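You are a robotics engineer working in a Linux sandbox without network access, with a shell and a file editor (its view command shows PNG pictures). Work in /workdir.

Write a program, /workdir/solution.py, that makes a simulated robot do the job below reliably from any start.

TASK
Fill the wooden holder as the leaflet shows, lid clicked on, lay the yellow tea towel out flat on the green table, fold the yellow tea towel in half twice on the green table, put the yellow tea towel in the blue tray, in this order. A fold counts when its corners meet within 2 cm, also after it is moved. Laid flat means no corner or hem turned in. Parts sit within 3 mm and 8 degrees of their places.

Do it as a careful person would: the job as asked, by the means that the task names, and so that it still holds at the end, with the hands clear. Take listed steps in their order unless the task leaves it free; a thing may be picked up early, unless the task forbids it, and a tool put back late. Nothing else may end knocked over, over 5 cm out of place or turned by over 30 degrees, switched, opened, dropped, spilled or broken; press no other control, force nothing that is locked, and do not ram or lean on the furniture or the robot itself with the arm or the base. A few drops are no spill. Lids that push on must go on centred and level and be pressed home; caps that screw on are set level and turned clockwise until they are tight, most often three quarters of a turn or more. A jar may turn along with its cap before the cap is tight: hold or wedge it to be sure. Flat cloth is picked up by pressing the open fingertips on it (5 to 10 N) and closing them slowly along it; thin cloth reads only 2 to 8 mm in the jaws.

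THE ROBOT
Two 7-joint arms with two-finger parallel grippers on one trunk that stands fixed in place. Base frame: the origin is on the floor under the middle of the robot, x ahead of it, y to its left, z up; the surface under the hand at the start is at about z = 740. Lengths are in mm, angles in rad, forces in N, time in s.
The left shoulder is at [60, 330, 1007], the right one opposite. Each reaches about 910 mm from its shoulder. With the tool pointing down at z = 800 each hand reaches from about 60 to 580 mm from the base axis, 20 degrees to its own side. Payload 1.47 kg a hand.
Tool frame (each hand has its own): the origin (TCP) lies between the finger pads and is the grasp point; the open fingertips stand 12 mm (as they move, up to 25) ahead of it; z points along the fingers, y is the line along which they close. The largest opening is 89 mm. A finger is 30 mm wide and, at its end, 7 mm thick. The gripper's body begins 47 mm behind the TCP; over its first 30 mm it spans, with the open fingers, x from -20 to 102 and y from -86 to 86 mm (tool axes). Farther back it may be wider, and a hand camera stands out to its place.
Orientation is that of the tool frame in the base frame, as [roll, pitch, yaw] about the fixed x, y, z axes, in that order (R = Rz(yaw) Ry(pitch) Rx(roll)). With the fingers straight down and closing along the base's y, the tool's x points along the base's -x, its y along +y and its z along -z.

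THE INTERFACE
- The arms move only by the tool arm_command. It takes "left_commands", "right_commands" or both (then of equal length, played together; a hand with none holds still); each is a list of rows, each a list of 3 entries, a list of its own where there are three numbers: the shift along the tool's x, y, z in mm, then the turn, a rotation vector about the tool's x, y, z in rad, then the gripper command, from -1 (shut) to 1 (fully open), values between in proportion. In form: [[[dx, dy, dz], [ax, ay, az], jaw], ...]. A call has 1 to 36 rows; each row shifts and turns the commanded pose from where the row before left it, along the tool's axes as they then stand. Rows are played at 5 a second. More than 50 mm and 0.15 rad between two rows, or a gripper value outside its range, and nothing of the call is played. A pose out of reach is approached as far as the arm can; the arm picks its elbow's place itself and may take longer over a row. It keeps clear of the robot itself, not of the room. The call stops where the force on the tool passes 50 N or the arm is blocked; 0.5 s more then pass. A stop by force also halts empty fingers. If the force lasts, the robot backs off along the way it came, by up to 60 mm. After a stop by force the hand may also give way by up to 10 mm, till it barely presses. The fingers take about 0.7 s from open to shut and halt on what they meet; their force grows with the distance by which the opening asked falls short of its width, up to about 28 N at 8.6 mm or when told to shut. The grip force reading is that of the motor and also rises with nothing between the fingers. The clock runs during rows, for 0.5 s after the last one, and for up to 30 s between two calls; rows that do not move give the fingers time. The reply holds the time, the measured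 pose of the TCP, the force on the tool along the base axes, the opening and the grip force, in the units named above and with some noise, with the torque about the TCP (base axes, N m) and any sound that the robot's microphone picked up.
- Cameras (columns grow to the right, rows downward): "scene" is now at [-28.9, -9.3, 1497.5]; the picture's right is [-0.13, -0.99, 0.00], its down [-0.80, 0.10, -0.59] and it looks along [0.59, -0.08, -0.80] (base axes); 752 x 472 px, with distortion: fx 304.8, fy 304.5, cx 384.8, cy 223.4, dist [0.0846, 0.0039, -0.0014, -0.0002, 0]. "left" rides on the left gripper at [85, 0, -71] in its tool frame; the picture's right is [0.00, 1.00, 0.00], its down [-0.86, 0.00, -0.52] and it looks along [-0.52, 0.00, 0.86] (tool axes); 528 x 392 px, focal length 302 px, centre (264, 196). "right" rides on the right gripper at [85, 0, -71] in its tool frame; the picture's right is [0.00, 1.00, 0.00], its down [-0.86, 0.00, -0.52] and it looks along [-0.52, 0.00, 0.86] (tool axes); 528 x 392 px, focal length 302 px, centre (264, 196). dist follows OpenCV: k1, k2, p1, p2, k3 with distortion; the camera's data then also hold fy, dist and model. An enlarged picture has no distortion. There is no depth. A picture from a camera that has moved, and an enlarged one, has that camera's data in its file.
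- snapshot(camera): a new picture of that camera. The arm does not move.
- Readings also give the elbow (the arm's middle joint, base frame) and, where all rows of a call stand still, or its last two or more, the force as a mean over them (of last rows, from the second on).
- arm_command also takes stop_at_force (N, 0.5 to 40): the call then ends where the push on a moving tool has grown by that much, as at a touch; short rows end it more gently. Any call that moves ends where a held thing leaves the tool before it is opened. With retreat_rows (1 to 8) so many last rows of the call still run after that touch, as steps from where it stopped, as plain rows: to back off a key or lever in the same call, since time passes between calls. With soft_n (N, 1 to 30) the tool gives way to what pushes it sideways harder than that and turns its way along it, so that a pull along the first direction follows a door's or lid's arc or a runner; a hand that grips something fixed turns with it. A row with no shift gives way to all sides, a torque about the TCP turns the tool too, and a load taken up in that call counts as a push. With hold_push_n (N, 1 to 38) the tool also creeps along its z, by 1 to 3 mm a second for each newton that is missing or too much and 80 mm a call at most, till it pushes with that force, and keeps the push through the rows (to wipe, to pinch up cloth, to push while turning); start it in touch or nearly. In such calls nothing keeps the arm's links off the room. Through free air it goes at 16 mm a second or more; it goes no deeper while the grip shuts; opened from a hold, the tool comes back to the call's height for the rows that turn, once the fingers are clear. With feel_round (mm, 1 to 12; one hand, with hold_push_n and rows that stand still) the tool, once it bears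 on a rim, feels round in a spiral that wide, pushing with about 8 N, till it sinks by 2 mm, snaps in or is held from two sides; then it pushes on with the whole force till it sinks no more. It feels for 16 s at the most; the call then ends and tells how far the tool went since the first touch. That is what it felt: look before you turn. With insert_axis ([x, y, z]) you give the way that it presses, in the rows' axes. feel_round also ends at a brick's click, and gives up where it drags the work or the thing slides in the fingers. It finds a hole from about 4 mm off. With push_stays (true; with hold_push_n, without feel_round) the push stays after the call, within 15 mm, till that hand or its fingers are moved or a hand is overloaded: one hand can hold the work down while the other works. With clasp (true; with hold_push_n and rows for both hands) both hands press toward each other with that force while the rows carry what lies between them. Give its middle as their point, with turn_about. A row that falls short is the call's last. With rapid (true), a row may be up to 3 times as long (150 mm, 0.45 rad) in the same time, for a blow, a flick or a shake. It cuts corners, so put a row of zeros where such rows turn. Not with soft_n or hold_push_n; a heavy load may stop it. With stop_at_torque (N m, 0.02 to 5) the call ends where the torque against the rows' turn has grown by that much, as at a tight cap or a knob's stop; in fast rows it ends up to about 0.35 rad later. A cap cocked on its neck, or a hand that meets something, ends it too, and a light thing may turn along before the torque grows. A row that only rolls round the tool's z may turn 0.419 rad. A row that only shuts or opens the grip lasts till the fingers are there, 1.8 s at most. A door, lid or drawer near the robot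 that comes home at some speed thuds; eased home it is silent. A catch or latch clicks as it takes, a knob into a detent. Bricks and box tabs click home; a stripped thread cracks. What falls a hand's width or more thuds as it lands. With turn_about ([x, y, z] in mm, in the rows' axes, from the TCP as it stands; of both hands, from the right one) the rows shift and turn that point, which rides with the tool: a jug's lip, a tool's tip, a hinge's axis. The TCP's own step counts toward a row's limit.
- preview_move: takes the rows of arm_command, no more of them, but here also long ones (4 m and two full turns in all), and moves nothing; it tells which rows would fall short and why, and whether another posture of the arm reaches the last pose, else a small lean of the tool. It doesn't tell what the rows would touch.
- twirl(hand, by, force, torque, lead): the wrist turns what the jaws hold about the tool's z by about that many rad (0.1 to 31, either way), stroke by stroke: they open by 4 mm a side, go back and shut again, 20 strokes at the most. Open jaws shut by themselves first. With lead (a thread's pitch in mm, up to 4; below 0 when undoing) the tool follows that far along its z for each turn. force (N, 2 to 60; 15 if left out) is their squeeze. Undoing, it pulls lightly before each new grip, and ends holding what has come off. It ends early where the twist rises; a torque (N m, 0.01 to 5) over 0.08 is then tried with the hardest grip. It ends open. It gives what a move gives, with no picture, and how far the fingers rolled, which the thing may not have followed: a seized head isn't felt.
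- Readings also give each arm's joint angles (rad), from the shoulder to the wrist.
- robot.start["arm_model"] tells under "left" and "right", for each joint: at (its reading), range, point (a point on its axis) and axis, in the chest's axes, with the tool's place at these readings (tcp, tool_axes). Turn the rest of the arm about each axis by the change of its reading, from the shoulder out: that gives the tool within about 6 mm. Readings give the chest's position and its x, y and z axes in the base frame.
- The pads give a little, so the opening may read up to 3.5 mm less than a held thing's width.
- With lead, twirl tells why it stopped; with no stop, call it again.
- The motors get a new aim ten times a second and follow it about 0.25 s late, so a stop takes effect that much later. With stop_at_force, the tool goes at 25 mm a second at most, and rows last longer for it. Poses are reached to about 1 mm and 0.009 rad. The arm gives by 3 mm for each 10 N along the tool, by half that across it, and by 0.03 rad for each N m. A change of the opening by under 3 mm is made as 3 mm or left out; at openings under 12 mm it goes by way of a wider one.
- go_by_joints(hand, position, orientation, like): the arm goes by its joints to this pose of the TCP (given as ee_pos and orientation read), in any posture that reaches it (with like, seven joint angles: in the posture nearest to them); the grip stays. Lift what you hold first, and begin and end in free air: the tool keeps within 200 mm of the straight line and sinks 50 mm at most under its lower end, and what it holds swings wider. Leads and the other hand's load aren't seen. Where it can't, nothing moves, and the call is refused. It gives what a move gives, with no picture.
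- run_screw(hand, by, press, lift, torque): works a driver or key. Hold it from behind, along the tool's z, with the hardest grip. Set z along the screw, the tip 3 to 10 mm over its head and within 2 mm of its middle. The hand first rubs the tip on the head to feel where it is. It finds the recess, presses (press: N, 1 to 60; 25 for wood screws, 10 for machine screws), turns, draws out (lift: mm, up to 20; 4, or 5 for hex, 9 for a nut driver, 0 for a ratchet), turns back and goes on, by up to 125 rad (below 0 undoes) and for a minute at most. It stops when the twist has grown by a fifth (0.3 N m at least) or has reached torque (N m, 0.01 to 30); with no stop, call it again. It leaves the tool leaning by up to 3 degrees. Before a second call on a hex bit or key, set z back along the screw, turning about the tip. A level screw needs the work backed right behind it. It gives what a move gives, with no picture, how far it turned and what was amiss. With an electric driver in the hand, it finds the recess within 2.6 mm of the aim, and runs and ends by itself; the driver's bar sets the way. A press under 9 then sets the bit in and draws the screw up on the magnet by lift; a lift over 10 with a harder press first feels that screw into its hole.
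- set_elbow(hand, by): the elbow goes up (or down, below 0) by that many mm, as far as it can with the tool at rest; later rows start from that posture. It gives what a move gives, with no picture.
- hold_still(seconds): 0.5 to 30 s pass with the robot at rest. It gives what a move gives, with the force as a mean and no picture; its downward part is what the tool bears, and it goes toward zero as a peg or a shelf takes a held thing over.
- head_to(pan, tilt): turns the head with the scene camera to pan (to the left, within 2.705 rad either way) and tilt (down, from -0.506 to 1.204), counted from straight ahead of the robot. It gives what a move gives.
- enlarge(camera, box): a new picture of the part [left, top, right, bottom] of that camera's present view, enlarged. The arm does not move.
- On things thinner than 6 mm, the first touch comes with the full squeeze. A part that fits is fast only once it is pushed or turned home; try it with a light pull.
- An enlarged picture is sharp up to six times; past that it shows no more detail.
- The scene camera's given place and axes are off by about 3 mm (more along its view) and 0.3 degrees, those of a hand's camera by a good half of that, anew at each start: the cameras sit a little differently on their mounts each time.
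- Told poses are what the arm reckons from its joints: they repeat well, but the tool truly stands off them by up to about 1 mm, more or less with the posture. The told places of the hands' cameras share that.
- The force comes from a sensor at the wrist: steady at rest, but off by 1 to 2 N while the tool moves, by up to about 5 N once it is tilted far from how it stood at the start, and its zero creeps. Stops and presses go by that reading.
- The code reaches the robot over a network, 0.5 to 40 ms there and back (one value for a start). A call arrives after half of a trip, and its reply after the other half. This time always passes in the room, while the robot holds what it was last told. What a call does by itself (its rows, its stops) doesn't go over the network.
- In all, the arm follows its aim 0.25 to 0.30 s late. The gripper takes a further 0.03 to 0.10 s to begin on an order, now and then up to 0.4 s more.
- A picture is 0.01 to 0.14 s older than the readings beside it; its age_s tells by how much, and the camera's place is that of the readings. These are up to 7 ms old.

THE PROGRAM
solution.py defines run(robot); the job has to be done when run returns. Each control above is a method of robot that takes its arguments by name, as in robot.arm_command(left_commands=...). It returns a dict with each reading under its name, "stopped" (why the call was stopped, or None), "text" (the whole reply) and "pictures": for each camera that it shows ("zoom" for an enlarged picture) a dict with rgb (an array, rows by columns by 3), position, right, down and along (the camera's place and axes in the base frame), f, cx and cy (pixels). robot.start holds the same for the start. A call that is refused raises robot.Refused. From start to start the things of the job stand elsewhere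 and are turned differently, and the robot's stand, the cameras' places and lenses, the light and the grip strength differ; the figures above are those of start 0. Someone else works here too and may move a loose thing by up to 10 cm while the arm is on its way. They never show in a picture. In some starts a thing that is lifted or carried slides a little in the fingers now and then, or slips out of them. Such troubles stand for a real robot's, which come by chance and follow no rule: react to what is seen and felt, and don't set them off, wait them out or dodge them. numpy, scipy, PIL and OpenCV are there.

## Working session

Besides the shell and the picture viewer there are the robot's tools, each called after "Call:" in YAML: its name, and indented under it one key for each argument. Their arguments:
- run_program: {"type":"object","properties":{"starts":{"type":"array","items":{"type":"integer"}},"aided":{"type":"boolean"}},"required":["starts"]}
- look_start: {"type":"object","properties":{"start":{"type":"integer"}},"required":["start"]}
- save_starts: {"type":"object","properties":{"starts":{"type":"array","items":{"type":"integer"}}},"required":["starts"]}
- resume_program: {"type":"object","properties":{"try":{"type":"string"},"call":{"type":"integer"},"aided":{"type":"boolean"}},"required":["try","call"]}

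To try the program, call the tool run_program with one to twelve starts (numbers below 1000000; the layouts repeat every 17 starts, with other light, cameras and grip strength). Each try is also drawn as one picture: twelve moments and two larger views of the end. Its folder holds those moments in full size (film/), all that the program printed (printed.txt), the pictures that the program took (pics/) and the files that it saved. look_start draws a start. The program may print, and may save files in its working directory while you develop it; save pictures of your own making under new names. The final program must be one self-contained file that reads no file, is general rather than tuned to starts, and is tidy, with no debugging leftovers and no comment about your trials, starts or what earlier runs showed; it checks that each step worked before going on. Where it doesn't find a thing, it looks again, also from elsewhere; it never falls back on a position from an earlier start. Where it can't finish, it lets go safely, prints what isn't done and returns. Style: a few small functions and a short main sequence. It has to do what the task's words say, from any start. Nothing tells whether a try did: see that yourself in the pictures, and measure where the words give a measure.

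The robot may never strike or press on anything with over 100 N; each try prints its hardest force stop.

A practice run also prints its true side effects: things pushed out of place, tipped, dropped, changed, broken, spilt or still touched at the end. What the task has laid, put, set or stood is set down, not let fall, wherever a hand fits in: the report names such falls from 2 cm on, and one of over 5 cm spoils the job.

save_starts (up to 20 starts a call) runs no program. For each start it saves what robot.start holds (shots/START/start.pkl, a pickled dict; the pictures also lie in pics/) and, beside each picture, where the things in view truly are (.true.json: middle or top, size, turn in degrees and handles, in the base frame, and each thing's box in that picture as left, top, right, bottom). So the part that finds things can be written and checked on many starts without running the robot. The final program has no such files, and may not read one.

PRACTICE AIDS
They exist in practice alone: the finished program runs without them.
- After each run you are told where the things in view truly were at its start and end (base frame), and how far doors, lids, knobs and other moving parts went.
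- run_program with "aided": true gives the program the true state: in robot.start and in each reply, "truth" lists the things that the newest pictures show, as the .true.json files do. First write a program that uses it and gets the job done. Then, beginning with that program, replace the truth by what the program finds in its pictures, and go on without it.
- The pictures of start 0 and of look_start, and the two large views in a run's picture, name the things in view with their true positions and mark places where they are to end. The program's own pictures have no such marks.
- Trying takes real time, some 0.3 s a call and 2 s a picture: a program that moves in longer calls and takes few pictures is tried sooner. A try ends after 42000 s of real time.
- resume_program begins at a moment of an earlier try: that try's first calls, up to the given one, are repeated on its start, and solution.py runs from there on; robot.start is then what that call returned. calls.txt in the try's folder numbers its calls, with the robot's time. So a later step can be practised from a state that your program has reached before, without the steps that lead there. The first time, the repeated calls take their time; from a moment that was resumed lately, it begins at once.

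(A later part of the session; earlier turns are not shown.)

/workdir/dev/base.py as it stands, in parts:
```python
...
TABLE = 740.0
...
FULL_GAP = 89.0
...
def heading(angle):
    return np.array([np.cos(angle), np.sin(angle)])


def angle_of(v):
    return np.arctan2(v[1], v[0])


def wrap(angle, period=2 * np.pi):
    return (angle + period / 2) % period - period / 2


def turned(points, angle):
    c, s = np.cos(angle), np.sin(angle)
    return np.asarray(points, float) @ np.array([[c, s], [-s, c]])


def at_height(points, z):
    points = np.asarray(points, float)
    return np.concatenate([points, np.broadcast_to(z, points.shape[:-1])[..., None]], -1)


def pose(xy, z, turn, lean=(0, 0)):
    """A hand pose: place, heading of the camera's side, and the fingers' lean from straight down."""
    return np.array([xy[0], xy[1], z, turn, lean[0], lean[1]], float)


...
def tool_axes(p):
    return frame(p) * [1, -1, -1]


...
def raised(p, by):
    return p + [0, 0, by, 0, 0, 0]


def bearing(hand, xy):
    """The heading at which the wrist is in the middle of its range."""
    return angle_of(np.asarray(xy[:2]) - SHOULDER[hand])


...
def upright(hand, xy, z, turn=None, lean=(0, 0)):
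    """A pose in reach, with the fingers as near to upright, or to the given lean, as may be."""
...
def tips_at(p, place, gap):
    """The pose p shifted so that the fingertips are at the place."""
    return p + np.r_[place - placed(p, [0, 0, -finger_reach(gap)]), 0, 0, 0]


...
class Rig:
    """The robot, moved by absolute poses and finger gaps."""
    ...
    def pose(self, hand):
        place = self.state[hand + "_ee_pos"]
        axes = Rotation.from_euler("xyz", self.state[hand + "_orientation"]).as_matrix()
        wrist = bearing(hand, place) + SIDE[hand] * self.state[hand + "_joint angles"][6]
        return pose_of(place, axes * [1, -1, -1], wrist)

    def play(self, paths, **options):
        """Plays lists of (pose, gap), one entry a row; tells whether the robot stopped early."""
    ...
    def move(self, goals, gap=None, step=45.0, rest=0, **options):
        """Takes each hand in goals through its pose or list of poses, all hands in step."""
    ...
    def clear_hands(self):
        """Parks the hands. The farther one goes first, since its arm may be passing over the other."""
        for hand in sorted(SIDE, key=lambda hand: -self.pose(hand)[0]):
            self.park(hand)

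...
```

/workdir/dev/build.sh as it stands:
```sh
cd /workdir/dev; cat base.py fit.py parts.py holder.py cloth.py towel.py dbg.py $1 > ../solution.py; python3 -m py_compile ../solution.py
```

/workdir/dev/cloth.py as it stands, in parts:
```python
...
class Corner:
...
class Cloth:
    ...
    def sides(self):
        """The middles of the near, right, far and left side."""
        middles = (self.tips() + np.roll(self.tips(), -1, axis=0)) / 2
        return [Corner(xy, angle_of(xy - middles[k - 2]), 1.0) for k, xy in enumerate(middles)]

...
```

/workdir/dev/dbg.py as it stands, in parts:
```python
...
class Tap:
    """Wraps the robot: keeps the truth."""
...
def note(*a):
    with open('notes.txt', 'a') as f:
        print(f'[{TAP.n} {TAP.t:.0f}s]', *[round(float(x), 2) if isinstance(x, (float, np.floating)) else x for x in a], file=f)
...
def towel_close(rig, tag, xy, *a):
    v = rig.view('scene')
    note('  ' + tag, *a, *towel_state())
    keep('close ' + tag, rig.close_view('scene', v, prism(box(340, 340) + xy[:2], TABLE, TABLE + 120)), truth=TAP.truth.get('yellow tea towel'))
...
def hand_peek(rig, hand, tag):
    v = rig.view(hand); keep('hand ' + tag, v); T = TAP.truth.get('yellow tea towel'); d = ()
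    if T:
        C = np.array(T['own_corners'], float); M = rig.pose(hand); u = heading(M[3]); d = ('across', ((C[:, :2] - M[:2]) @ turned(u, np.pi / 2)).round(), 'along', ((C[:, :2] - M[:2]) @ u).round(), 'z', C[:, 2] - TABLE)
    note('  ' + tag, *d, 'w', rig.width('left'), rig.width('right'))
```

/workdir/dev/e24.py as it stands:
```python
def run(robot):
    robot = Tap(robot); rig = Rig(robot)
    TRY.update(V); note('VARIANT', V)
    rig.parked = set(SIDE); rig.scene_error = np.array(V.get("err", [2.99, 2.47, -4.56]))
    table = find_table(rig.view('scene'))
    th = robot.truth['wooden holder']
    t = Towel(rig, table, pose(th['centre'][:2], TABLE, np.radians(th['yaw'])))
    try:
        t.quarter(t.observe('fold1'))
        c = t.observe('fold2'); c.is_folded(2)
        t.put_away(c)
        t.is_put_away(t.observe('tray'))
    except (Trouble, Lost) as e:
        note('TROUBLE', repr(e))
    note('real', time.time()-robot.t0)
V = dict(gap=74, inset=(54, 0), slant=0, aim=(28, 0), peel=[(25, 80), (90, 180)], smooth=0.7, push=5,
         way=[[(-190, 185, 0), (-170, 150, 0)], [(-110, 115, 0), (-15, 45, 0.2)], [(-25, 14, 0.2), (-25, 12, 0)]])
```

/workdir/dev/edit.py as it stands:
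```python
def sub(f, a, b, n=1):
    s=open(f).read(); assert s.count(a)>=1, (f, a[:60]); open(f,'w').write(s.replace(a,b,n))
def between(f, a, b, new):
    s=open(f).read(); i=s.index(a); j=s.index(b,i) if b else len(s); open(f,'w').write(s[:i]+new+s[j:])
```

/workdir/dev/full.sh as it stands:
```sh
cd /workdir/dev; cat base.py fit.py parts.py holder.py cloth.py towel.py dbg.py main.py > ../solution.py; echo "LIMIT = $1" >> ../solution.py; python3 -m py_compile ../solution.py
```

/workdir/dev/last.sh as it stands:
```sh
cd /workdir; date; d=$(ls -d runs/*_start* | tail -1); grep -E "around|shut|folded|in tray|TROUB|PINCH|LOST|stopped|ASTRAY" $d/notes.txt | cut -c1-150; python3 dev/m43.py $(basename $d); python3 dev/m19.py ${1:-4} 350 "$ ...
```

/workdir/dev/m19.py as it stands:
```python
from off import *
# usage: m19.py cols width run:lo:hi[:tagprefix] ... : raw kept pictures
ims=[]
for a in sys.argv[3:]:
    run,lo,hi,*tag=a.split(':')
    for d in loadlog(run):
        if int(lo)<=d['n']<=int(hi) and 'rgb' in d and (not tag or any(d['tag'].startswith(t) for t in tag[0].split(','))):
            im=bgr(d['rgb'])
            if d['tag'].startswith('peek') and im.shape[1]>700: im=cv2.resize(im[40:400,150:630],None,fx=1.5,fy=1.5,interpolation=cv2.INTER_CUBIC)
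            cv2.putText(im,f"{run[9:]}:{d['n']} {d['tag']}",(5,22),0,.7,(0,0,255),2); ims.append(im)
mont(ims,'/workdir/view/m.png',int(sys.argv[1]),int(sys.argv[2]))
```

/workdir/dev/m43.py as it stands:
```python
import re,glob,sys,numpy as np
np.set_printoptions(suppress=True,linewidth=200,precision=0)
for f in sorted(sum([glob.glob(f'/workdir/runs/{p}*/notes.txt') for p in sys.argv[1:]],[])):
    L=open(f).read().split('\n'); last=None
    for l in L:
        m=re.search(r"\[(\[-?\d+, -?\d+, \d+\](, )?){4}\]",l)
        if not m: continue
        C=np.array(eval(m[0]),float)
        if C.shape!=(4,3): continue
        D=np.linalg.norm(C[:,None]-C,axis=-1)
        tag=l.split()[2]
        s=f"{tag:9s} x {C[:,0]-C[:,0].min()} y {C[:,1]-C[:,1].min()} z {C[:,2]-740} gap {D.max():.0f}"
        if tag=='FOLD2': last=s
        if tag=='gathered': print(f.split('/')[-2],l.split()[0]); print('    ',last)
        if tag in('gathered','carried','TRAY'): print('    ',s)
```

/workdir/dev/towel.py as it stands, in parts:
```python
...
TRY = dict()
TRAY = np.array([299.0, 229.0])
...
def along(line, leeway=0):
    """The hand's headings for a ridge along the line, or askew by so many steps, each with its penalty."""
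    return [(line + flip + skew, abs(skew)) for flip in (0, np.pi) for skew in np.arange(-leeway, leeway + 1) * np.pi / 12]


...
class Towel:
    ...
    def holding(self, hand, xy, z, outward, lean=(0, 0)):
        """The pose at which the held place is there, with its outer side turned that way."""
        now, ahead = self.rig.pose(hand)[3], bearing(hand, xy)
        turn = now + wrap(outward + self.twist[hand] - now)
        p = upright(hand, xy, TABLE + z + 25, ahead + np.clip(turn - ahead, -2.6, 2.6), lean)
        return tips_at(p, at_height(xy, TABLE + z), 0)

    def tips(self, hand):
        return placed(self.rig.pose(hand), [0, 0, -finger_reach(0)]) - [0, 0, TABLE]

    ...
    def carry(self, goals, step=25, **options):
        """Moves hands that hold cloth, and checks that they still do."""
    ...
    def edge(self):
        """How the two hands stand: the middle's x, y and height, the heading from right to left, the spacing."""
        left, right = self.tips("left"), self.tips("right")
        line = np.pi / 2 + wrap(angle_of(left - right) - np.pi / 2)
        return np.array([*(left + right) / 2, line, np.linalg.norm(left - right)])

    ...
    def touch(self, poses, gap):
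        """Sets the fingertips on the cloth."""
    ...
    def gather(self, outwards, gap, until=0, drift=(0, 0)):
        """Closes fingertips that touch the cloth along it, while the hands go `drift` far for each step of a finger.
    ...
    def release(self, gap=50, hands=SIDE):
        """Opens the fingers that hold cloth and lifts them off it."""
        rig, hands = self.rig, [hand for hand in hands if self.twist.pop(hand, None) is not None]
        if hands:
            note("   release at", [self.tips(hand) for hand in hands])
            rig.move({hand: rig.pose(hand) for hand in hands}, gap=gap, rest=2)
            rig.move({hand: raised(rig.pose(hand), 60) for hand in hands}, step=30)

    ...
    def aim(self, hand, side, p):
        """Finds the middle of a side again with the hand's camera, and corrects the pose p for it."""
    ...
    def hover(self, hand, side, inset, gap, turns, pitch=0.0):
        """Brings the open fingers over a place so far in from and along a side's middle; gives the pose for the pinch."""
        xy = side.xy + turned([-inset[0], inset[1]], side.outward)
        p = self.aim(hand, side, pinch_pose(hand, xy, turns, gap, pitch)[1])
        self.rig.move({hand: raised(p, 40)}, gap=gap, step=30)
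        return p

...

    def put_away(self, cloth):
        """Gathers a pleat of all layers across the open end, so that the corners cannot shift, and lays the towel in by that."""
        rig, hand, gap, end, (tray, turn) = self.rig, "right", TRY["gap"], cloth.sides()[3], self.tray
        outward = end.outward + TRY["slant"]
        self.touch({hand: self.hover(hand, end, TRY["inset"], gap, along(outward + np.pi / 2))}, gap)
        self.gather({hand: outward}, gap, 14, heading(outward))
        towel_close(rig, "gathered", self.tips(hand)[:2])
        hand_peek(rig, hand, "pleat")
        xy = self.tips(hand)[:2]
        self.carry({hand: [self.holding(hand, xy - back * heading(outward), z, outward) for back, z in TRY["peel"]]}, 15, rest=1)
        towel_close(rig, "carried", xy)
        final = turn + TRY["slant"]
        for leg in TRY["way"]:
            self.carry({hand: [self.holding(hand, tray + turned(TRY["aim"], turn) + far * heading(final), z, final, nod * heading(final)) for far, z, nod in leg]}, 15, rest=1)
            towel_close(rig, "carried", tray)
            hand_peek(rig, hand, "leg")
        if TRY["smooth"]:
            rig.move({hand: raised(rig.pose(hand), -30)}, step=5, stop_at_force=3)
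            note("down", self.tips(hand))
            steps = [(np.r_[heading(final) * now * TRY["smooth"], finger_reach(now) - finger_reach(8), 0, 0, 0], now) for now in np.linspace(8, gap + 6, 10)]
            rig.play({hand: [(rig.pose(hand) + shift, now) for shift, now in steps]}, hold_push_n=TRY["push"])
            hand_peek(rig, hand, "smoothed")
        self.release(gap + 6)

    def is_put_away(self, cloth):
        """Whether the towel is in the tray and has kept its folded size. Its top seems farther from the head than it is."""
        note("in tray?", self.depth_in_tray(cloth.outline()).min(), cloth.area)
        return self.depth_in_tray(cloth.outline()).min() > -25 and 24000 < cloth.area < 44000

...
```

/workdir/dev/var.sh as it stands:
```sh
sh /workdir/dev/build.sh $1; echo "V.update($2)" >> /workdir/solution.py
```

View /workdir/view/m.png

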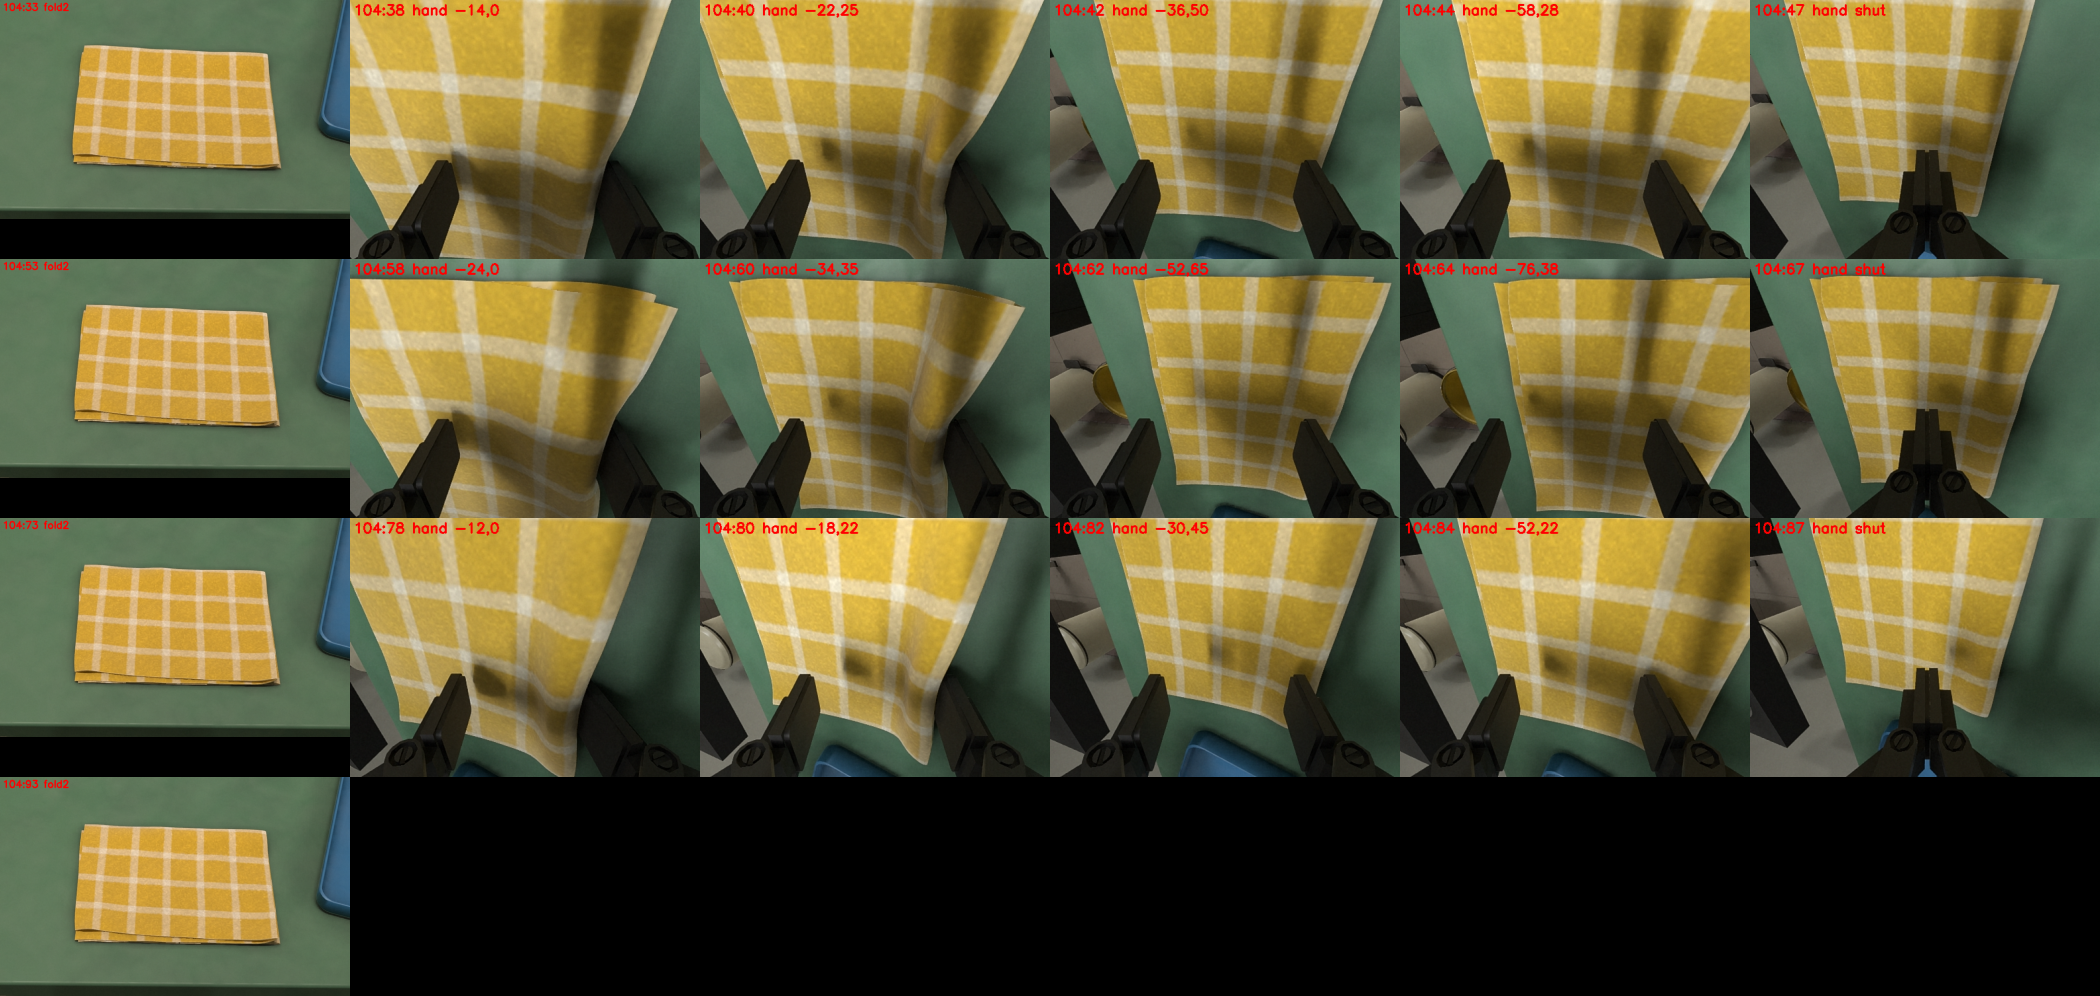

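```bash
cd /workdir/dev; python3 - <<'E'
from edit import *
f='towel.py'
between(f,'    def put_away(self, cloth):','    def is_put_away','''    def prop(self, cloth):
        """Draws the folded towel up to the tray by a pleat, and leaves its closed end jutting over the rim."""
        rig, hand, gap, end, (tray, turn) = self.rig, "right", TRY["gap"], cloth.sides()[1], self.tray
        inward = turn - np.pi / 2
        rim = tray + turned([np.clip(turned(end.xy - tray, -turn)[0], -45, 45), TRAY[1] / 2], turn)
        self.touch({hand: self.hover(hand, end, (gap / 2 + 17, 0), gap, along(end.outward + np.pi / 2))}, gap)
        self.gather({hand: end.outward}, gap, 14, heading(end.outward))
        self.carry({hand: [self.holding(hand, rim + far * heading(inward), z, inward) for far, z in TRY["drag"]]}, 12, rest=1)
        towel_close(rig, "gathered", rim)
        hand_peek(rig, hand, "pleat")
        rig.move({hand: rig.pose(hand) + np.r_[30 * heading(inward), 5, 0, 0, 0]}, gap=80, step=10)
        self.release(80)
        end = Corner(rim + 75 * heading(inward), inward, 1.0)
        p = upright(hand, end.xy, TABLE + 100, turn)
        jut = 75 + (self.aim(hand, end, p) - p)[:2] @ heading(inward)
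        towel_close(rig, "carried", rim, jut)
        p = tips_at(upright(hand, rim, TABLE + 60, turn), at_height(rim - 70 * heading(inward), TABLE + 4), 0)
        self.touch({hand: p}, 0)
        rig.move({hand: rig.pose(hand) - np.r_[(jut - TRY["jut"]) * heading(inward), 0, 0, 0, 0]}, step=8, hold_push_n=TRY["push"])
        rig.move({hand: raised(rig.pose(hand), 60)}, step=20)
        towel_close(rig, "carried", rim)
        return Corner(rim + TRY["jut"] * heading(inward), inward, 1.0)

    def put_away(self, cloth):
        rig, hand, (tray, turn), tilt = self.rig, "right", self.tray, TRY["tilt"]
        end = self.prop(cloth)
        p = upright(hand, end.xy, TABLE + 100, turn)
        shift = (self.aim(hand, end, p) - p)[:2]
        xy, way, roll = end.xy + shift, heading(end.outward), rig.pose(hand)[3]

        def scoop(far, z, gap):
            finger = at_height(xy + far * way, TABLE + z) - gap / 2 * np.r_[np.cos(tilt) * way, -np.sin(tilt)]
            return tips_at(pose(xy, 0, roll, -tilt * way), finger, gap)
        rig.move({hand: [scoop(15, 70, 36), scoop(12, 14, 36)]}, gap=36, step=25, rest=1)
        for far, z in TRY["scoop"]:
            rig.move({hand: scoop(far, z, 36)}, step=8, rest=1)
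            hand_peek(rig, hand, "scoop")
        rig.play({hand: [(scoop(far, z, gap), gap) for gap in (27, 18, 9, 0, 0, 0)]})
        self.twist[hand] = roll - end.outward
        hand_peek(rig, hand, "shut")
        xy = self.tips(hand)[:2]
        self.carry({hand: [self.holding(hand, xy - back * way, z, end.outward, -nod * way) for back, z, nod in TRY["peel"]]}, 20, rest=1)
        towel_close(rig, "carried", xy)
        for leg in TRY["way"]:
            self.carry({hand: [self.holding(hand, tray + far * heading(turn), z, turn, -nod * heading(turn)) for far, z, nod in leg]}, 15, rest=1)
            towel_close(rig, "carried", tray)
        self.release(40)

''')
E
sh var.sh e24.py "dict(gap=74, drag=[(-70, 45), (10, 42)], jut=30, push=4, tilt=0.9, scoop=[(-12, 14), (-27, 27)], peel=[(20, 100, 0.6), (110, 260, 0)], way=[[(-190, 260, 0), (-170, 215, 0)], [(-90, 160, 0), (30, 70, 0.2)], [(90, 24, 0.5)]])"; python3 lint.py | grep -v "never used"
```

```text
unused span in move
unused start in move
unused hulls in covered
unused best_place in fit_fallen
unused edges in fit_fallen
unused leeway in fit_fallen
unused green in spot_holder
unused wood in spot_holder
unused guess in spot_holder
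unused finger in finger_blinds
unused run in evenly
unused frame in tips
unused steps in gather
unused depth in loose_holds
unused pitch in hem_poses
unused later in hem_poses
unused flip in hem_poses
unused line in lay_flat
unused spacing in lay_flat
unused brink in lay_flat
unused tips in take_loop
```

Call:
resume_program:
  try: "042_start104"
  call: 314
  aided: true

```text
start 104: the program ran to its end; ended at 653 s after 86 calls; force stops 0; side effects: none; picture: runs/064_start104/film.png
truly, at the start (base frame, mm): wooden holder middle [686.0, 314.0, 769.0], turned -99.0 degrees; large pastry ring middle [475.0, 295.0, 748.0], turned 10.0 degrees; medium pastry ring middle [542.0, 523.0, 748.0], turned 18.0 degrees; small pastry ring middle [546.0, 115.0, 748.0], turned -160.0 degrees; tiny pastry ring middle [547.0, 214.0, 748.0], turned 79.0 degrees; round cake stamp middle [638.0, 472.0, 765.0], turned 109.0 degrees; square cake stamp middle [575.0, 409.0, 765.0], turned -58.0 degrees; triangular cake stamp middle [462.0, 562.0, 765.0], turned -26.0 degrees; oblong cake stamp middle [518.0, 374.0, 765.0], turned -89.0 degrees; dye pot middle [405.0, 73.0, 755.0], turned 179.0 degrees; dye pot lid middle [450.0, 388.0, 746.0], turned -165.0 degrees; yellow tea towel middle [530.0, -25.0, 760.0], its own corners [[450.0, -92.0, 741.0], [601.0, -119.0, 745.0], [663.0, 38.0, 741.0], [505.0, 100.0, 741.0]], 25% lying open; green table top [715.0, 0.0, 740.0], turned -90.0 degrees; tray top [595.0, -363.0, 744.0], turned -114.0 degrees
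truly, at the end (base frame, mm): wooden holder middle [686.0, 314.0, 769.0], turned -99.0 degrees; large pastry ring middle [698.0, 392.0, 766.0], turned 17.0 degrees; medium pastry ring middle [698.0, 392.0, 776.0], turned 2.0 degrees; small pastry ring middle [698.0, 391.0, 786.0], turned 120.0 degrees; tiny pastry ring middle [698.0, 391.0, 796.0], turned 99.0 degrees; round cake stamp middle [664.0, 336.0, 775.0], turned 81.0 degrees; square cake stamp middle [714.0, 329.0, 775.0], turned -99.0 degrees; triangular cake stamp middle [659.0, 284.0, 775.0], turned -99.0 degrees; oblong cake stamp middle [706.0, 277.0, 775.0], turned -99.0 degrees; dye pot middle [672.0, 228.0, 765.0], turned -154.0 degrees; dye pot lid middle [672.0, 228.0, 781.0], turned 178.0 degrees; yellow tea towel middle [553.0, -396.0, 757.0], its own corners [[429.0, -388.0, 745.0], [459.0, -412.0, 746.0], [462.0, -432.0, 745.0], [419.0, -403.0, 745.0]], 20% lying open; green table top [715.0, 0.0, 740.0], turned -90.0 degrees; blue tray middle [571.0, -397.0, 752.0], turned -108.0 degrees
```

```bash
cd /workdir; sh dev/last.sh 5 hand,close,side,tray 40; grep -E "side|NOT|band" $(ls -d runs/*_start* | tail -1)/notes.txt | cut -c1-90
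```

```text
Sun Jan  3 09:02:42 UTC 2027
[12 548s] PINCHED right 78 14 8 ok [4.9] [-0.2  -0.    0.01]
[15 557s]   around across [ 132. -130. -128.  133.] along [ -8. -19. -17. -10.] z [1. 1. 3. 3.] w 74.0 4.9
[19 561s]   shut across [ 111. -110. -109.  109.] along [-18. -26. -23. -21.] z [1. 1. 3. 2.] w 4.1 4.9
[33 588s] folded? 2 True [0.32, 0.51, 0.73, 0.69] 56.25
[42 603s] PINCHED right 74 14 8 ok [5.7] [-0.04  0.    0.  ]
[68 631s]   shut across [170. 173. 173. 171.] along [-64. -64. -56. -54.] z [2. 4. 6. 1.] w 30.0 4.9
[86 653s] in tray? 16.2 30120.31
064_start104 [44
     FOLD2     x [ 0.  0.  9. 11.] y [0. 2. 3. 0.] z [2. 4. 6. 1.] gap 12
     gathered  x [ 0.  1.  9. 11.] y [2. 5. 2. 0.] z [2. 4. 6. 1.] gap 12
     carried   x [ 0.  2. 10. 11.] y [2. 5. 2. 0.] z [2. 4. 6. 1.] gap 11
     carried   x [ 0.  1.  9. 10.] y [3. 6. 3. 0.] z [2. 4. 6. 1.] gap 11
     carried   x [0. 3. 1. 8.] y [11. 18. 23.  0.] z [64. 65. 70. 59.] gap 26
     carried   x [21. 12.  0. 36.] y [ 14.  15.   0. 108.] z [14. 18. 27.  2.] gap 117
     carried   x [ 5. 12. 12.  0.] y [ 28.  18.   0. 132.] z [18.  9.  5.  1.] gap 133
     carried   x [10. 40. 44.  0.] y [44. 20.  0. 29.] z [5. 6. 5. 5.] gap 56
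     TRAY      x [10. 40. 43.  0.] y [44. 20.  0. 29.] z [5. 6. 5. 5.] gap 55
[3 531s] FOLD1 area 74 [315. 229. 314. 227.] [0.76, 0.73, 0.71, 0.69] [[446, 219, 741], [3
[5 536s]    band 321.67 0.77
[5 536s] side right [637.94  18.93] [-2.33  1.24] -0.19 [[446, 219, 741], [381, -91, 741],
[23 569s]   draped 162.14 [[525, 147, 802], [515, 150, 805], [499, 150, 816], [536, 146, 8
[33 588s] FOLD2 area 39 [226. 160. 223. 167.] [0.73, 0.69, 0.51, 0.32] [[427, 34, 742], [4
[35 592s]    band 164.08 -7.82
[35 592s] side right [ 502.44 -195.74] [-7.81  0.27] -1.61 [[427, 34, 742], [427, 36, 744]
[44 608s]   gathered [[532, -136, 742], [533, -133, 744], [541, -136, 746], [543, -138, 74
[51 614s]    band 184.11 -8.08
[51 614s] side right [ 539.77 -347.14] [ 2.59 34.12] -1.89 [[532, -136, 742], [534, -133, 
[52 614s]   carried 41.75 [[532, -136, 742], [534, -133, 744], [542, -136, 746], [543, -13
[58 621s]   carried [[537, -125, 742], [538, -122, 744], [546, -125, 746], [547, -128, 741
[61 623s]    band 183.41 -7.68
[61 623s] side right [ 553.68 -304.34] [-10.63  -7.85] -1.89 [[537, -125, 742], [538, -122
[70 635s]   carried [[542, -169, 804], [545, -162, 805], [543, -157, 810], [550, -180, 799
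[73 640s]   carried [[397, -384, 754], [388, -383, 758], [376, -398, 767], [412, -290, 742
[76 644s]   carried [[416, -392, 758], [423, -402, 749], [423, -420, 745], [411, -288, 741
[79 646s]   carried [[429, -388, 745], [459, -412, 746], [463, -432, 745], [419, -403, 745
[86 653s] TRAY area 30 [ 74. 251.  90. 245.] [0.16, 0.14, 0.11, 0.1, 0.07] [[429, -388, 74
```

View /workdir/view/m.png

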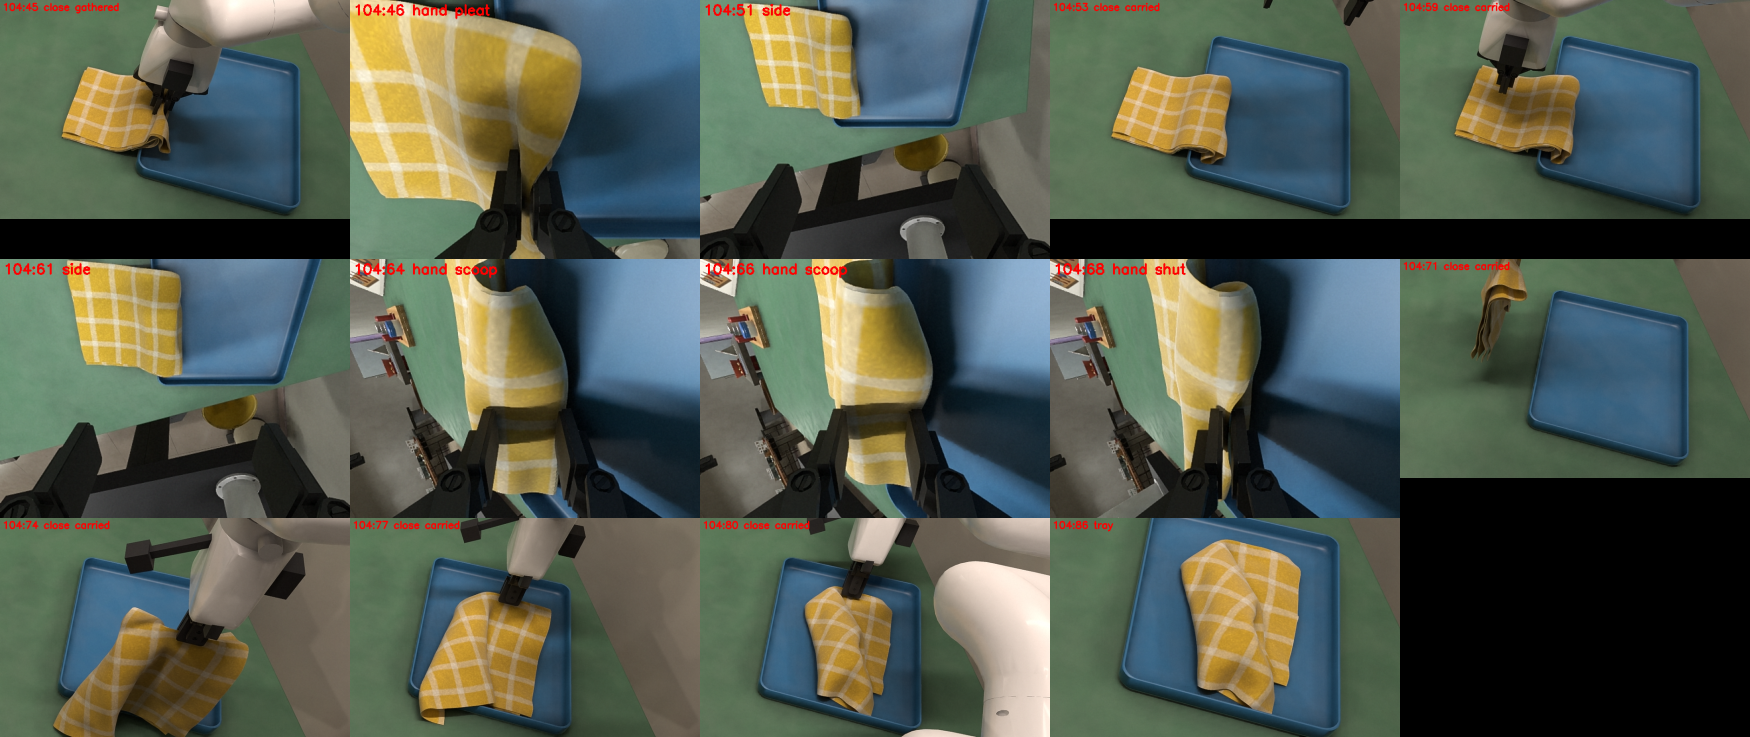

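```bash
cd /workdir; python3 dev/m43.py 04 05 | cut -c1-110; python3 dev/m34.py tray 5 0.9 04 05 | cut -c1-100
```

```text
040_start92 [13
     FOLD2     x [39. 16.  0. 81.] y [ 6.  0. 18.  0.] z [1. 1. 1. 1.] gap 83
     gathered  x [ 8.  4. 23.  0.] y [45. 68. 80.  0.] z [1. 1. 1. 1.] gap 83
     TRAY      x [ 6.  1. 12.  0.] y [33. 61. 62.  0.] z [5. 5. 6. 5.] gap 63
041_start92 [13
     FOLD2     x [39. 16.  0. 81.] y [ 6.  0. 18.  0.] z [1. 1. 1. 1.] gap 83
     gathered  x [13. 12. 32.  0.] y [48. 71. 78.  0.] z [1. 1. 1. 1.] gap 84
     TRAY      x [12.  0. 12.  6.] y [37. 51. 56.  0.] z [5. 5. 5. 5.] gap 56
042_start104 [354
     FOLD2     x [2. 0. 3. 9.] y [1. 2. 0. 4.] z [2. 3. 5. 1.] gap 9
     gathered  x [9. 3. 0. 8.] y [ 8. 13.  9.  0.] z [2. 5. 7. 1.] gap 14
     TRAY      x [11.  1. 14.  0.] y [6. 1. 1. 0.] z [6. 8. 6. 5.] gap 14
042_start110 [390
     FOLD2     x [ 0.  2.  4. 16.] y [0. 4. 2. 7.] z [1. 4. 6. 1.] gap 17
     gathered  x [1. 5. 0. 8.] y [16. 14.  8.  0.] z [1. 5. 6. 1.] gap 17
     TRAY      x [ 2. 20. 27.  0.] y [17. 17.  7.  0.] z [5. 5. 6. 5.] gap 28
042_start112 [656
     FOLD2     x [ 2.  0.  1. 16.] y [2. 8. 3. 0.] z [1. 3. 4. 1.] gap 18
     gathered  x [1. 6. 4. 0.] y [17. 20. 20.  0.] z [1. 2. 4. 1.] gap 21
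     TRAY      x [0. 2. 3. 9.] y [21. 36. 55.  0.] z [5. 5. 5. 5.] gap 55
042_start115 [645
     FOLD2     x [ 0.  1.  5. 13.] y [3. 2. 0. 1.] z [2. 4. 5. 1.] gap 13
     gathered  x [3. 2. 0. 0.] y [14. 13.  7.  0.] z [2. 3. 5. 1.] gap 14
     TRAY      x [ 1.  3.  0. 22.] y [24. 38. 35.  0.] z [5. 5. 6. 5.] gap 42
042_start117 [528
     FOLD2     x [11.  4. 24.  0.] y [ 2.  5.  0. 32.] z [3. 3. 5. 1.] gap 40
     gathered  x [ 0.  8.  5. 31.] y [17. 17.  0. 27.] z [4. 4. 5. 1.] gap 38
     TRAY      x [ 2.  7.  0. 35.] y [23. 13.  0. 30.] z [ 7.  9. 10.  6.] gap 46
043_start104 [53
     FOLD2     x [ 1.  0.  4. 10.] y [0. 1. 0. 3.] z [2. 3. 5. 1.] gap 10
     gathered  x [ 1.  0.  5. 11.] y [0. 2. 1. 4.] z [2. 3. 5. 1.] gap 11
     TRAY      x [17.  5.  0. 37.] y [ 4.  6. 11.  0.] z [ 5.  5. 10.  5.] gap 39
044_start104 [14
     None
     gathered  x [0. 0. 9. 9.] y [16. 18.  0. 13.] z [2. 4. 6. 1.] gap 20
     carried   x [1. 2. 0. 7.] y [19. 20.  0. 12.] z [2. 4. 6. 1.] gap 20
     carried   x [1. 2. 0. 6.] y [16. 16.  0. 10.] z [42. 46. 37. 39.] gap 18
     TRAY      x [1. 3. 0. 6.] y [12. 10.  0.  8.] z [40. 43. 29. 34.] gap 17
045_start104 [14
     None
     gathered  x [1. 2. 1. 0.] y [10. 10.  5.  0.] z [2. 4. 6. 1.] gap 11
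     carried   x [0. 2. 7. 2.] y [7. 5. 0. 5.] z [1. 3. 9. 1.] gap 13
     carried   x [0. 3. 6. 1.] y [ 9.  7.  0. 10.] z [ 7.  9. 10.  5.] gap 12
     carried   x [ 3.  9. 16.  0.] y [8. 5. 0. 7.] z [6. 8. 9. 5.] gap 18
     TRAY      x [ 4. 10. 18.  0.] y [8. 6. 0. 7.] z [6. 8. 9. 5.] gap 20
046_start104 [13
     None
     gathered  x [ 1.  0.  6. 11.] y [0. 1. 2. 3.] z [2. 4. 5. 1.] gap 12
     carried   x [ 1.  0.  8. 11.] y [0. 2. 2. 4.] z [2. 4. 6. 1.] gap 12
     carried   x [ 2.  0.  8. 11.] y [2. 0. 0. 3.] z [5. 6. 9. 5.] gap 11
     TRAY      x [ 2.  0.  7. 11.] y [2. 1. 0. 2.] z [5. 6. 9. 5.] gap 11
047_start104 [13
     None
     gathered  x [ 0.  0.  7. 10.] y [0. 2. 1. 3.] z [2. 4. 6. 1.] gap 10
     carried   x [ 4.  0.  8. 14.] y [4. 4. 0. 4.] z [2. 3. 5. 1.] gap 14
     carried   x [ 7.  0.  5. 22.] y [6. 5. 0. 2.] z [27. 23. 23. 31.] gap 24
     carried   x [ 6.  0.  8. 22.] y [10.  3.  0. 22.] z [ 5.  7. 10.  5.] gap 29
     TRAY      x [ 6.  0.  8. 22.] y [ 9.  2.  0. 21.] z [ 5.  8. 10.  5.] gap 29
048_start104 [13
     None
     gathered  x [ 1.  0.  6. 11.] y [0. 2. 0. 4.] z [2. 4. 6. 1.] gap 12
     carried   x [ 1.  0.  4. 10.] y [4. 5. 0. 1.] z [2. 4. 6. 1.] gap 11
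     carried   x [ 2.  0.  6. 11.] y [ 5.  3.  0. 13.] z [ 7.  8. 10.  5.] gap 15
     TRAY      x [ 2.  0.  6. 11.] y [ 5.  3.  0. 13.] z [ 7.  8. 10.  5.] gap 15
050_start127 [514
     FOLD2     x [ 5. 18.  0.  0.] y [4. 7. 2. 0.] z [9. 1. 1. 7.] gap 20
     gathered  x [ 6. 17.  0.  1.] y [2. 9. 3. 0.] z [8. 1. 1. 7.] gap 19
     carried   x [ 6. 18.  0.  0.] y [0. 2. 2. 0.] z [9. 1. 1. 8.] gap 19
     TRAY      x [ 7. 13.  0.  2.] y [ 3. 21.  0.  0.] z [13.  5.  5. 12.] gap 25
040_start92 23 63 [145. 202. 166. 211.] [0.46, 0.11, 0.05, 0.37]
041_start92 25 56 [171. 206. 140. 221.] [0.22, 0.12, 0.15, 0.27]
042_start104 366 14 [127. 231. 149. 223.] [0.33, 0.04, 0.27, 0.55]
042_start110 402 28 [162. 201. 134. 220.] [0.76, 0.12, 0.46, 0.29]
042_start112 668 55 [153. 228. 124. 224.] [0.31, 0.06, 0.16, 0.43]
042_start115 657 42 [135. 233.  77. 230.] [0.72, 0.21, 0.05, 0.25]
042_start117 540 46 [126. 245. 126. 238.] [0.27, 0.15, 0.1, 0.17]
043_start104 70 39 [137. 172. 180. 264.] [0.28, 0.0, 0.14, 0.23]
044_start104 29 17 [158. 146. 141. 171.] [0.08, 0.09, 0.35, 0.21]
045_start104 32 20 [103. 198. 137. 219.] [0.26, 0.03, 0.08, 0.29]
046_start104 28 11 [203.  73. 230. 171.] [0.24, 0.0, 0.11, 0.45]
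047_start104 31 29 [217. 123. 216. 162.] [0.07, 0.05, 0.12, 0.22]
048_start104 26 15 [218. 118. 230. 164.] [0.15, 0.07, 0.12, 0.59]
050_start127 525 25 [234. 105. 230. 161.] [0.08, 0.08, 0.09, 0.31]
```

View /workdir/view/m.png

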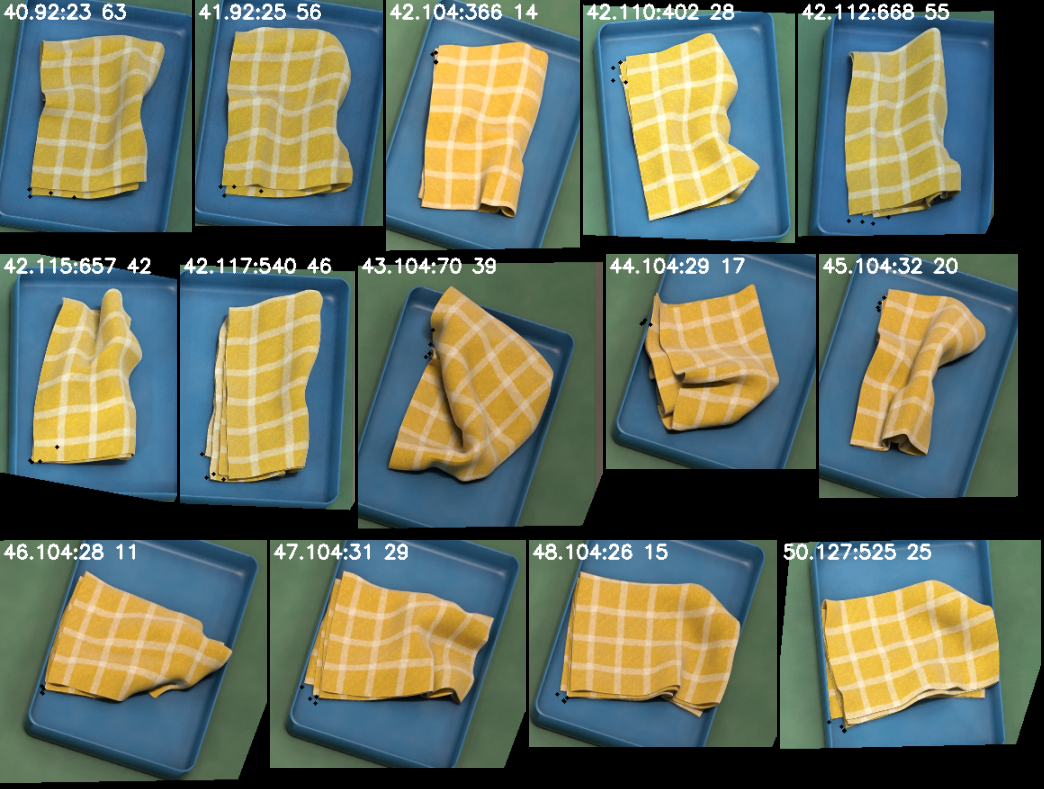

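```bash
cd /workdir/dev; cat > e26.py <<'E'
def run(robot):
    robot = Tap(robot); rig = Rig(robot)
    hand = 'right'
    rig.clear_hands()
    for side in (1, -1):
        rig.move({hand: pose((400, -200), 950, bearing(hand, (400, -200)) + wrap(side * np.pi / 2 - bearing(hand, (400, -200))))})
        now = rig.pose(hand)
        for x, y in product((255, 305), (50, -20, -80, -160, -240)):
            out = []
            for tilt in (0.2, 0.35, 0.5, 0.65, 0.8):
                across = np.r_[-np.cos(tilt), 0, -np.sin(tilt)]
                p = tips_at(pose((x, y), 0, now[3], (tilt, 0)), np.r_[x, y, TABLE - 10] - 35 * across, 70)
                axes = tool_axes(now); turn = Rotation.from_matrix(axes.T @ tool_axes(p)).as_rotvec()
                r = robot.preview_move(right_commands=[[((p - now)[:3] @ axes).tolist(), turn.tolist(), 0.5]])
                out.append(r['text'].splitlines()[0][:110] if 'text' in r else str(r))
            note(side, x, y, '\n    '.join([''] + out))
E
sh build.sh e26.py
```

```text
(no output)
```

Call:
run_program:
  starts: [6]

```text
start 6: the program ran to its end; ended at 17 s after 104 calls; force stops 0; side effects: none; picture: runs/065_start6/film.png
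truly, at the start (base frame, mm): wooden holder middle [591.0, 251.0, 769.0], turned 79.0 degrees; large pastry ring middle [430.0, 303.0, 748.0], turned -78.0 degrees; medium pastry ring middle [523.0, 474.0, 748.0], turned -172.0 degrees; small pastry ring middle [358.0, 222.0, 748.0], turned -178.0 degrees; tiny pastry ring middle [348.0, 100.0, 748.0], turned 161.0 degrees; round cake stamp middle [417.0, 371.0, 765.0], turned -101.0 degrees; square cake stamp middle [365.0, 152.0, 765.0], turned -107.0 degrees; triangular cake stamp middle [339.0, 298.0, 765.0], turned -110.0 degrees; oblong cake stamp middle [417.0, 153.0, 765.0], turned -70.0 degrees; dye pot middle [321.0, 424.0, 755.0], turned -70.0 degrees; dye pot lid middle [290.0, 217.0, 746.0], turned 85.0 degrees; yellow tea towel middle [443.0, -94.0, 760.0], its own corners [[332.0, -105.0, 741.0], [401.0, -201.0, 741.0], [599.0, -102.0, 741.0], [473.0, 30.0, 741.0]], 29% lying open; green table top [615.0, -50.0, 740.0], turned -90.0 degrees; tray top [600.0, -350.0, 744.0], turned -115.0 degrees; blue tray middle [600.0, -350.0, 752.0], turned -115.0 degrees; holder leaflet middle [809.0, 316.0, 873.0], turned -93.0 degrees
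truly, at the end (base frame, mm): wooden holder middle [591.0, 251.0, 769.0], turned 79.0 degrees; large pastry ring middle [430.0, 303.0, 748.0], turned -78.0 degrees; medium pastry ring middle [523.0, 474.0, 748.0], turned -172.0 degrees; small pastry ring middle [358.0, 222.0, 748.0], turned -178.0 degrees; tiny pastry ring middle [348.0, 100.0, 748.0], turned 161.0 degrees; round cake stamp middle [417.0, 371.0, 765.0], turned -101.0 degrees; square cake stamp middle [365.0, 152.0, 765.0], turned -107.0 degrees; triangular cake stamp middle [339.0, 298.0, 765.0], turned -110.0 degrees; oblong cake stamp middle [417.0, 153.0, 765.0], turned -70.0 degrees; dye pot middle [321.0, 424.0, 755.0], turned -70.0 degrees; dye pot lid middle [290.0, 217.0, 746.0], turned 85.0 degrees; yellow tea towel middle [443.0, -94.0, 760.0], its own corners [[332.0, -105.0, 741.0], [401.0, -201.0, 741.0], [599.0, -102.0, 741.0], [473.0, 30.0, 741.0]], 29% lying open; green table top [615.0, -50.0, 740.0], turned -90.0 degrees; blue tray middle [600.0, -350.0, 752.0], turned -115.0 degrees
```

```bash
cd /workdir; d=$(ls -d runs/*_start* | tail -1); head -14 $d/notes.txt; python3 - <<E
import re
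L=open('$d/notes.txt').read().split('\n')
from collections import Counter
print(Counter(re.sub(r'[\d.]+','N',l.strip()) for l in L if l.startswith('    ')).most_common(8))
E
```

```text
[8 11s] 1 255 50 
    every row is in reach
    every row is in reach
    every row is in reach
    every row is in reach
    every row is in reach
[13 11s] 1 255 -20 
    every row is in reach
    every row is in reach
    every row is in reach
    every row is in reach
    every row is in reach
[18 11s] 1 255 -80 
    every row is in reach
[('every row is in reach', 77), ("right hand would fall short: row N (row N: the arm would meet the robot's body; short by N mm and N rad", 14), ("right hand would fall short: row N (row N: the arm would meet the robot's body; short by N mm and N rad;", 4), ('right hand would fall short: row N (row N: joint N at its end (N is at the shoulder); short by N mm and N', 3), ('right hand would fall short: row N (row N: joint N, N at its end (N is at the shoulder); short by N mm and', 2)]
```

```bash
cd /workdir; python3 - <<E
import re
L=open('runs/065_start6/notes.txt').read().split('\n')
for l in L:
    if l.startswith('['): print('\n',l.split(']')[1],end=' ')
    elif l.strip(): print('ok' if 'every' in l else ('B' if 'body' in l else 'J')+''.join(re.findall(r'short by ([\d.]+)',l)),end=' ')
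E
```

```text
  1 255 50  ok ok ok ok ok 
  1 255 -20  ok ok ok ok ok 
  1 255 -80  ok ok ok ok ok 
  1 255 -160  ok ok ok ok ok 
  1 255 -240  ok ok ok B66.0 J85.0 
  1 305 50  ok ok ok ok ok 
  1 305 -20  ok ok ok ok ok 
  1 305 -80  ok ok ok ok ok 
  1 305 -160  ok ok ok ok ok 
  1 305 -240  ok ok ok ok ok 
  -1 255 50  ok ok ok ok B23.0 
  -1 255 -20  ok ok ok ok ok 
  -1 255 -80  ok ok B30.0 B64.0 B85.0 
  -1 255 -160  ok B11.0 B33.0 B54.0 B77.0 
  -1 255 -240  ok J11.0 J37.0 J68.0 J86.0 
  -1 305 50  ok ok ok ok B23.0 
  -1 305 -20  ok ok ok ok ok 
  -1 305 -80  ok ok ok ok B68.0 
  -1 305 -160  ok ok B31.0 B51.0 B65.0 
  -1 305 -240  ok B21.0 B31.0 B51.0 B64.0 
```

```bash
cd /workdir/dev; cp towel.py towel13.py; python3 - <<'E'
from edit import *
f='towel.py'
between(f,'    def prop(self, cloth):','    def is_put_away','''    def jut(self, cloth):
        """Turns and slides the folded towel under the fingertips, till its hems stand out over the table's front edge."""
        rig, hand, middle = self.rig, "right", cloth.tips().mean(0)
        end = cloth.sides()[3].xy if TRY["feature"] == "end" else cloth.tips()[0]
        goal = np.array([self.front - TRY["over"], max(middle[1], -100)])
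        swing = wrap(np.pi - angle_of(end - middle))
        p = tips_at(upright(hand, middle, TABLE + 60, cloth.sides()[2].outward), at_height(middle, TABLE + 4), FULL_GAP)
        rig.move({hand: raised(p, 130)}, gap=FULL_GAP)
        self.touch({hand: p}, FULL_GAP)
        rig.move({hand: rig.pose(hand)}, rest=2, hold_push_n=TRY["push"])
        shift = goal + [np.linalg.norm(end - middle), 0] - middle
        rig.move({hand: [rig.pose(hand) + [0, shift[1], 0, swing, 0, 0], rig.pose(hand) + [*shift, 0, swing, 0, 0]]}, step=8, hold_push_n=TRY["push"])
        rig.move({hand: raised(rig.pose(hand), 60)}, step=20)
        note("front", self.front, goal)
        towel_close(rig, "gathered", goal + [100, 0])
        return goal

    def put_away(self, cloth):
        rig, hand, (tray, turn) = self.rig, "right", self.tray
        y, tilt = self.jut(cloth)[1] + TRY["aside"], TRY["tilt"]

        def scoop(xy, z, gap, outward=np.pi, tilt=tilt):
            way = heading(outward)
            middle = at_height(xy, TABLE + z) - gap / 2 * np.r_[np.cos(tilt) * way, -np.sin(tilt)]
            return tips_at(pose(xy, 0, outward - np.pi / 2, -tilt * way), middle, gap)
        x = self.front - 7
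        rig.move({hand: [scoop((x - 60, y), 80, 80, tilt=0.5), scoop((x - 45, y), -30, 80), scoop((x, y), -45, 80)]}, gap=80, step=20, rest=1)
        hand_peek(rig, hand, "under")
        rig.move({hand: scoop((x, y), 2, 80)}, step=8, rest=1)
        hand_peek(rig, hand, "raised")
        rig.play({hand: [(scoop((x, y), 2, gap), gap) for gap in (66, 52, 38, 24, 12, 0, 0, 0)]})
        self.twist[hand] = -np.pi / 2
        hand_peek(rig, hand, "shut")
        self.carry({hand: [scoop((x + far, y), z, 0, tilt=nod) for far, z, nod in TRY["peel"]]}, 15, rest=1)
        towel_close(rig, "carried", np.array([x + 150, y]))
        outward = np.pi + turn + TRY["slant"]
        way = heading(outward)
        for leg in TRY["way"]:
            self.carry({hand: [scoop(tray + far * way, z, 0, outward, nod) for far, z, nod in leg]}, 15, rest=1)
            towel_close(rig, "carried", tray)
        far, z, nod = leg[-1]
        rig.play({hand: [(scoop(tray + (far + gap) * way, z + gap / 2, gap, outward, nod), gap) for gap in (8, 16, 24, 32, 40, 40)]})
        self.release(40)

''')
E
sh var.sh e24.py "dict(feature='end', over=36, push=6, aside=0, tilt=1.0, slant=0, peel=[(20, 80, 0.9), (130, 250, 0.7)], way=[[(-190, 250, 0.7), (-170, 215, 0.7)], [(-90, 160, 0.7), (30, 70, 0.7)], [(85, 14, 0.7)]])"; python3 lint.py | grep -v "used"
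```

```text
(no output)
```

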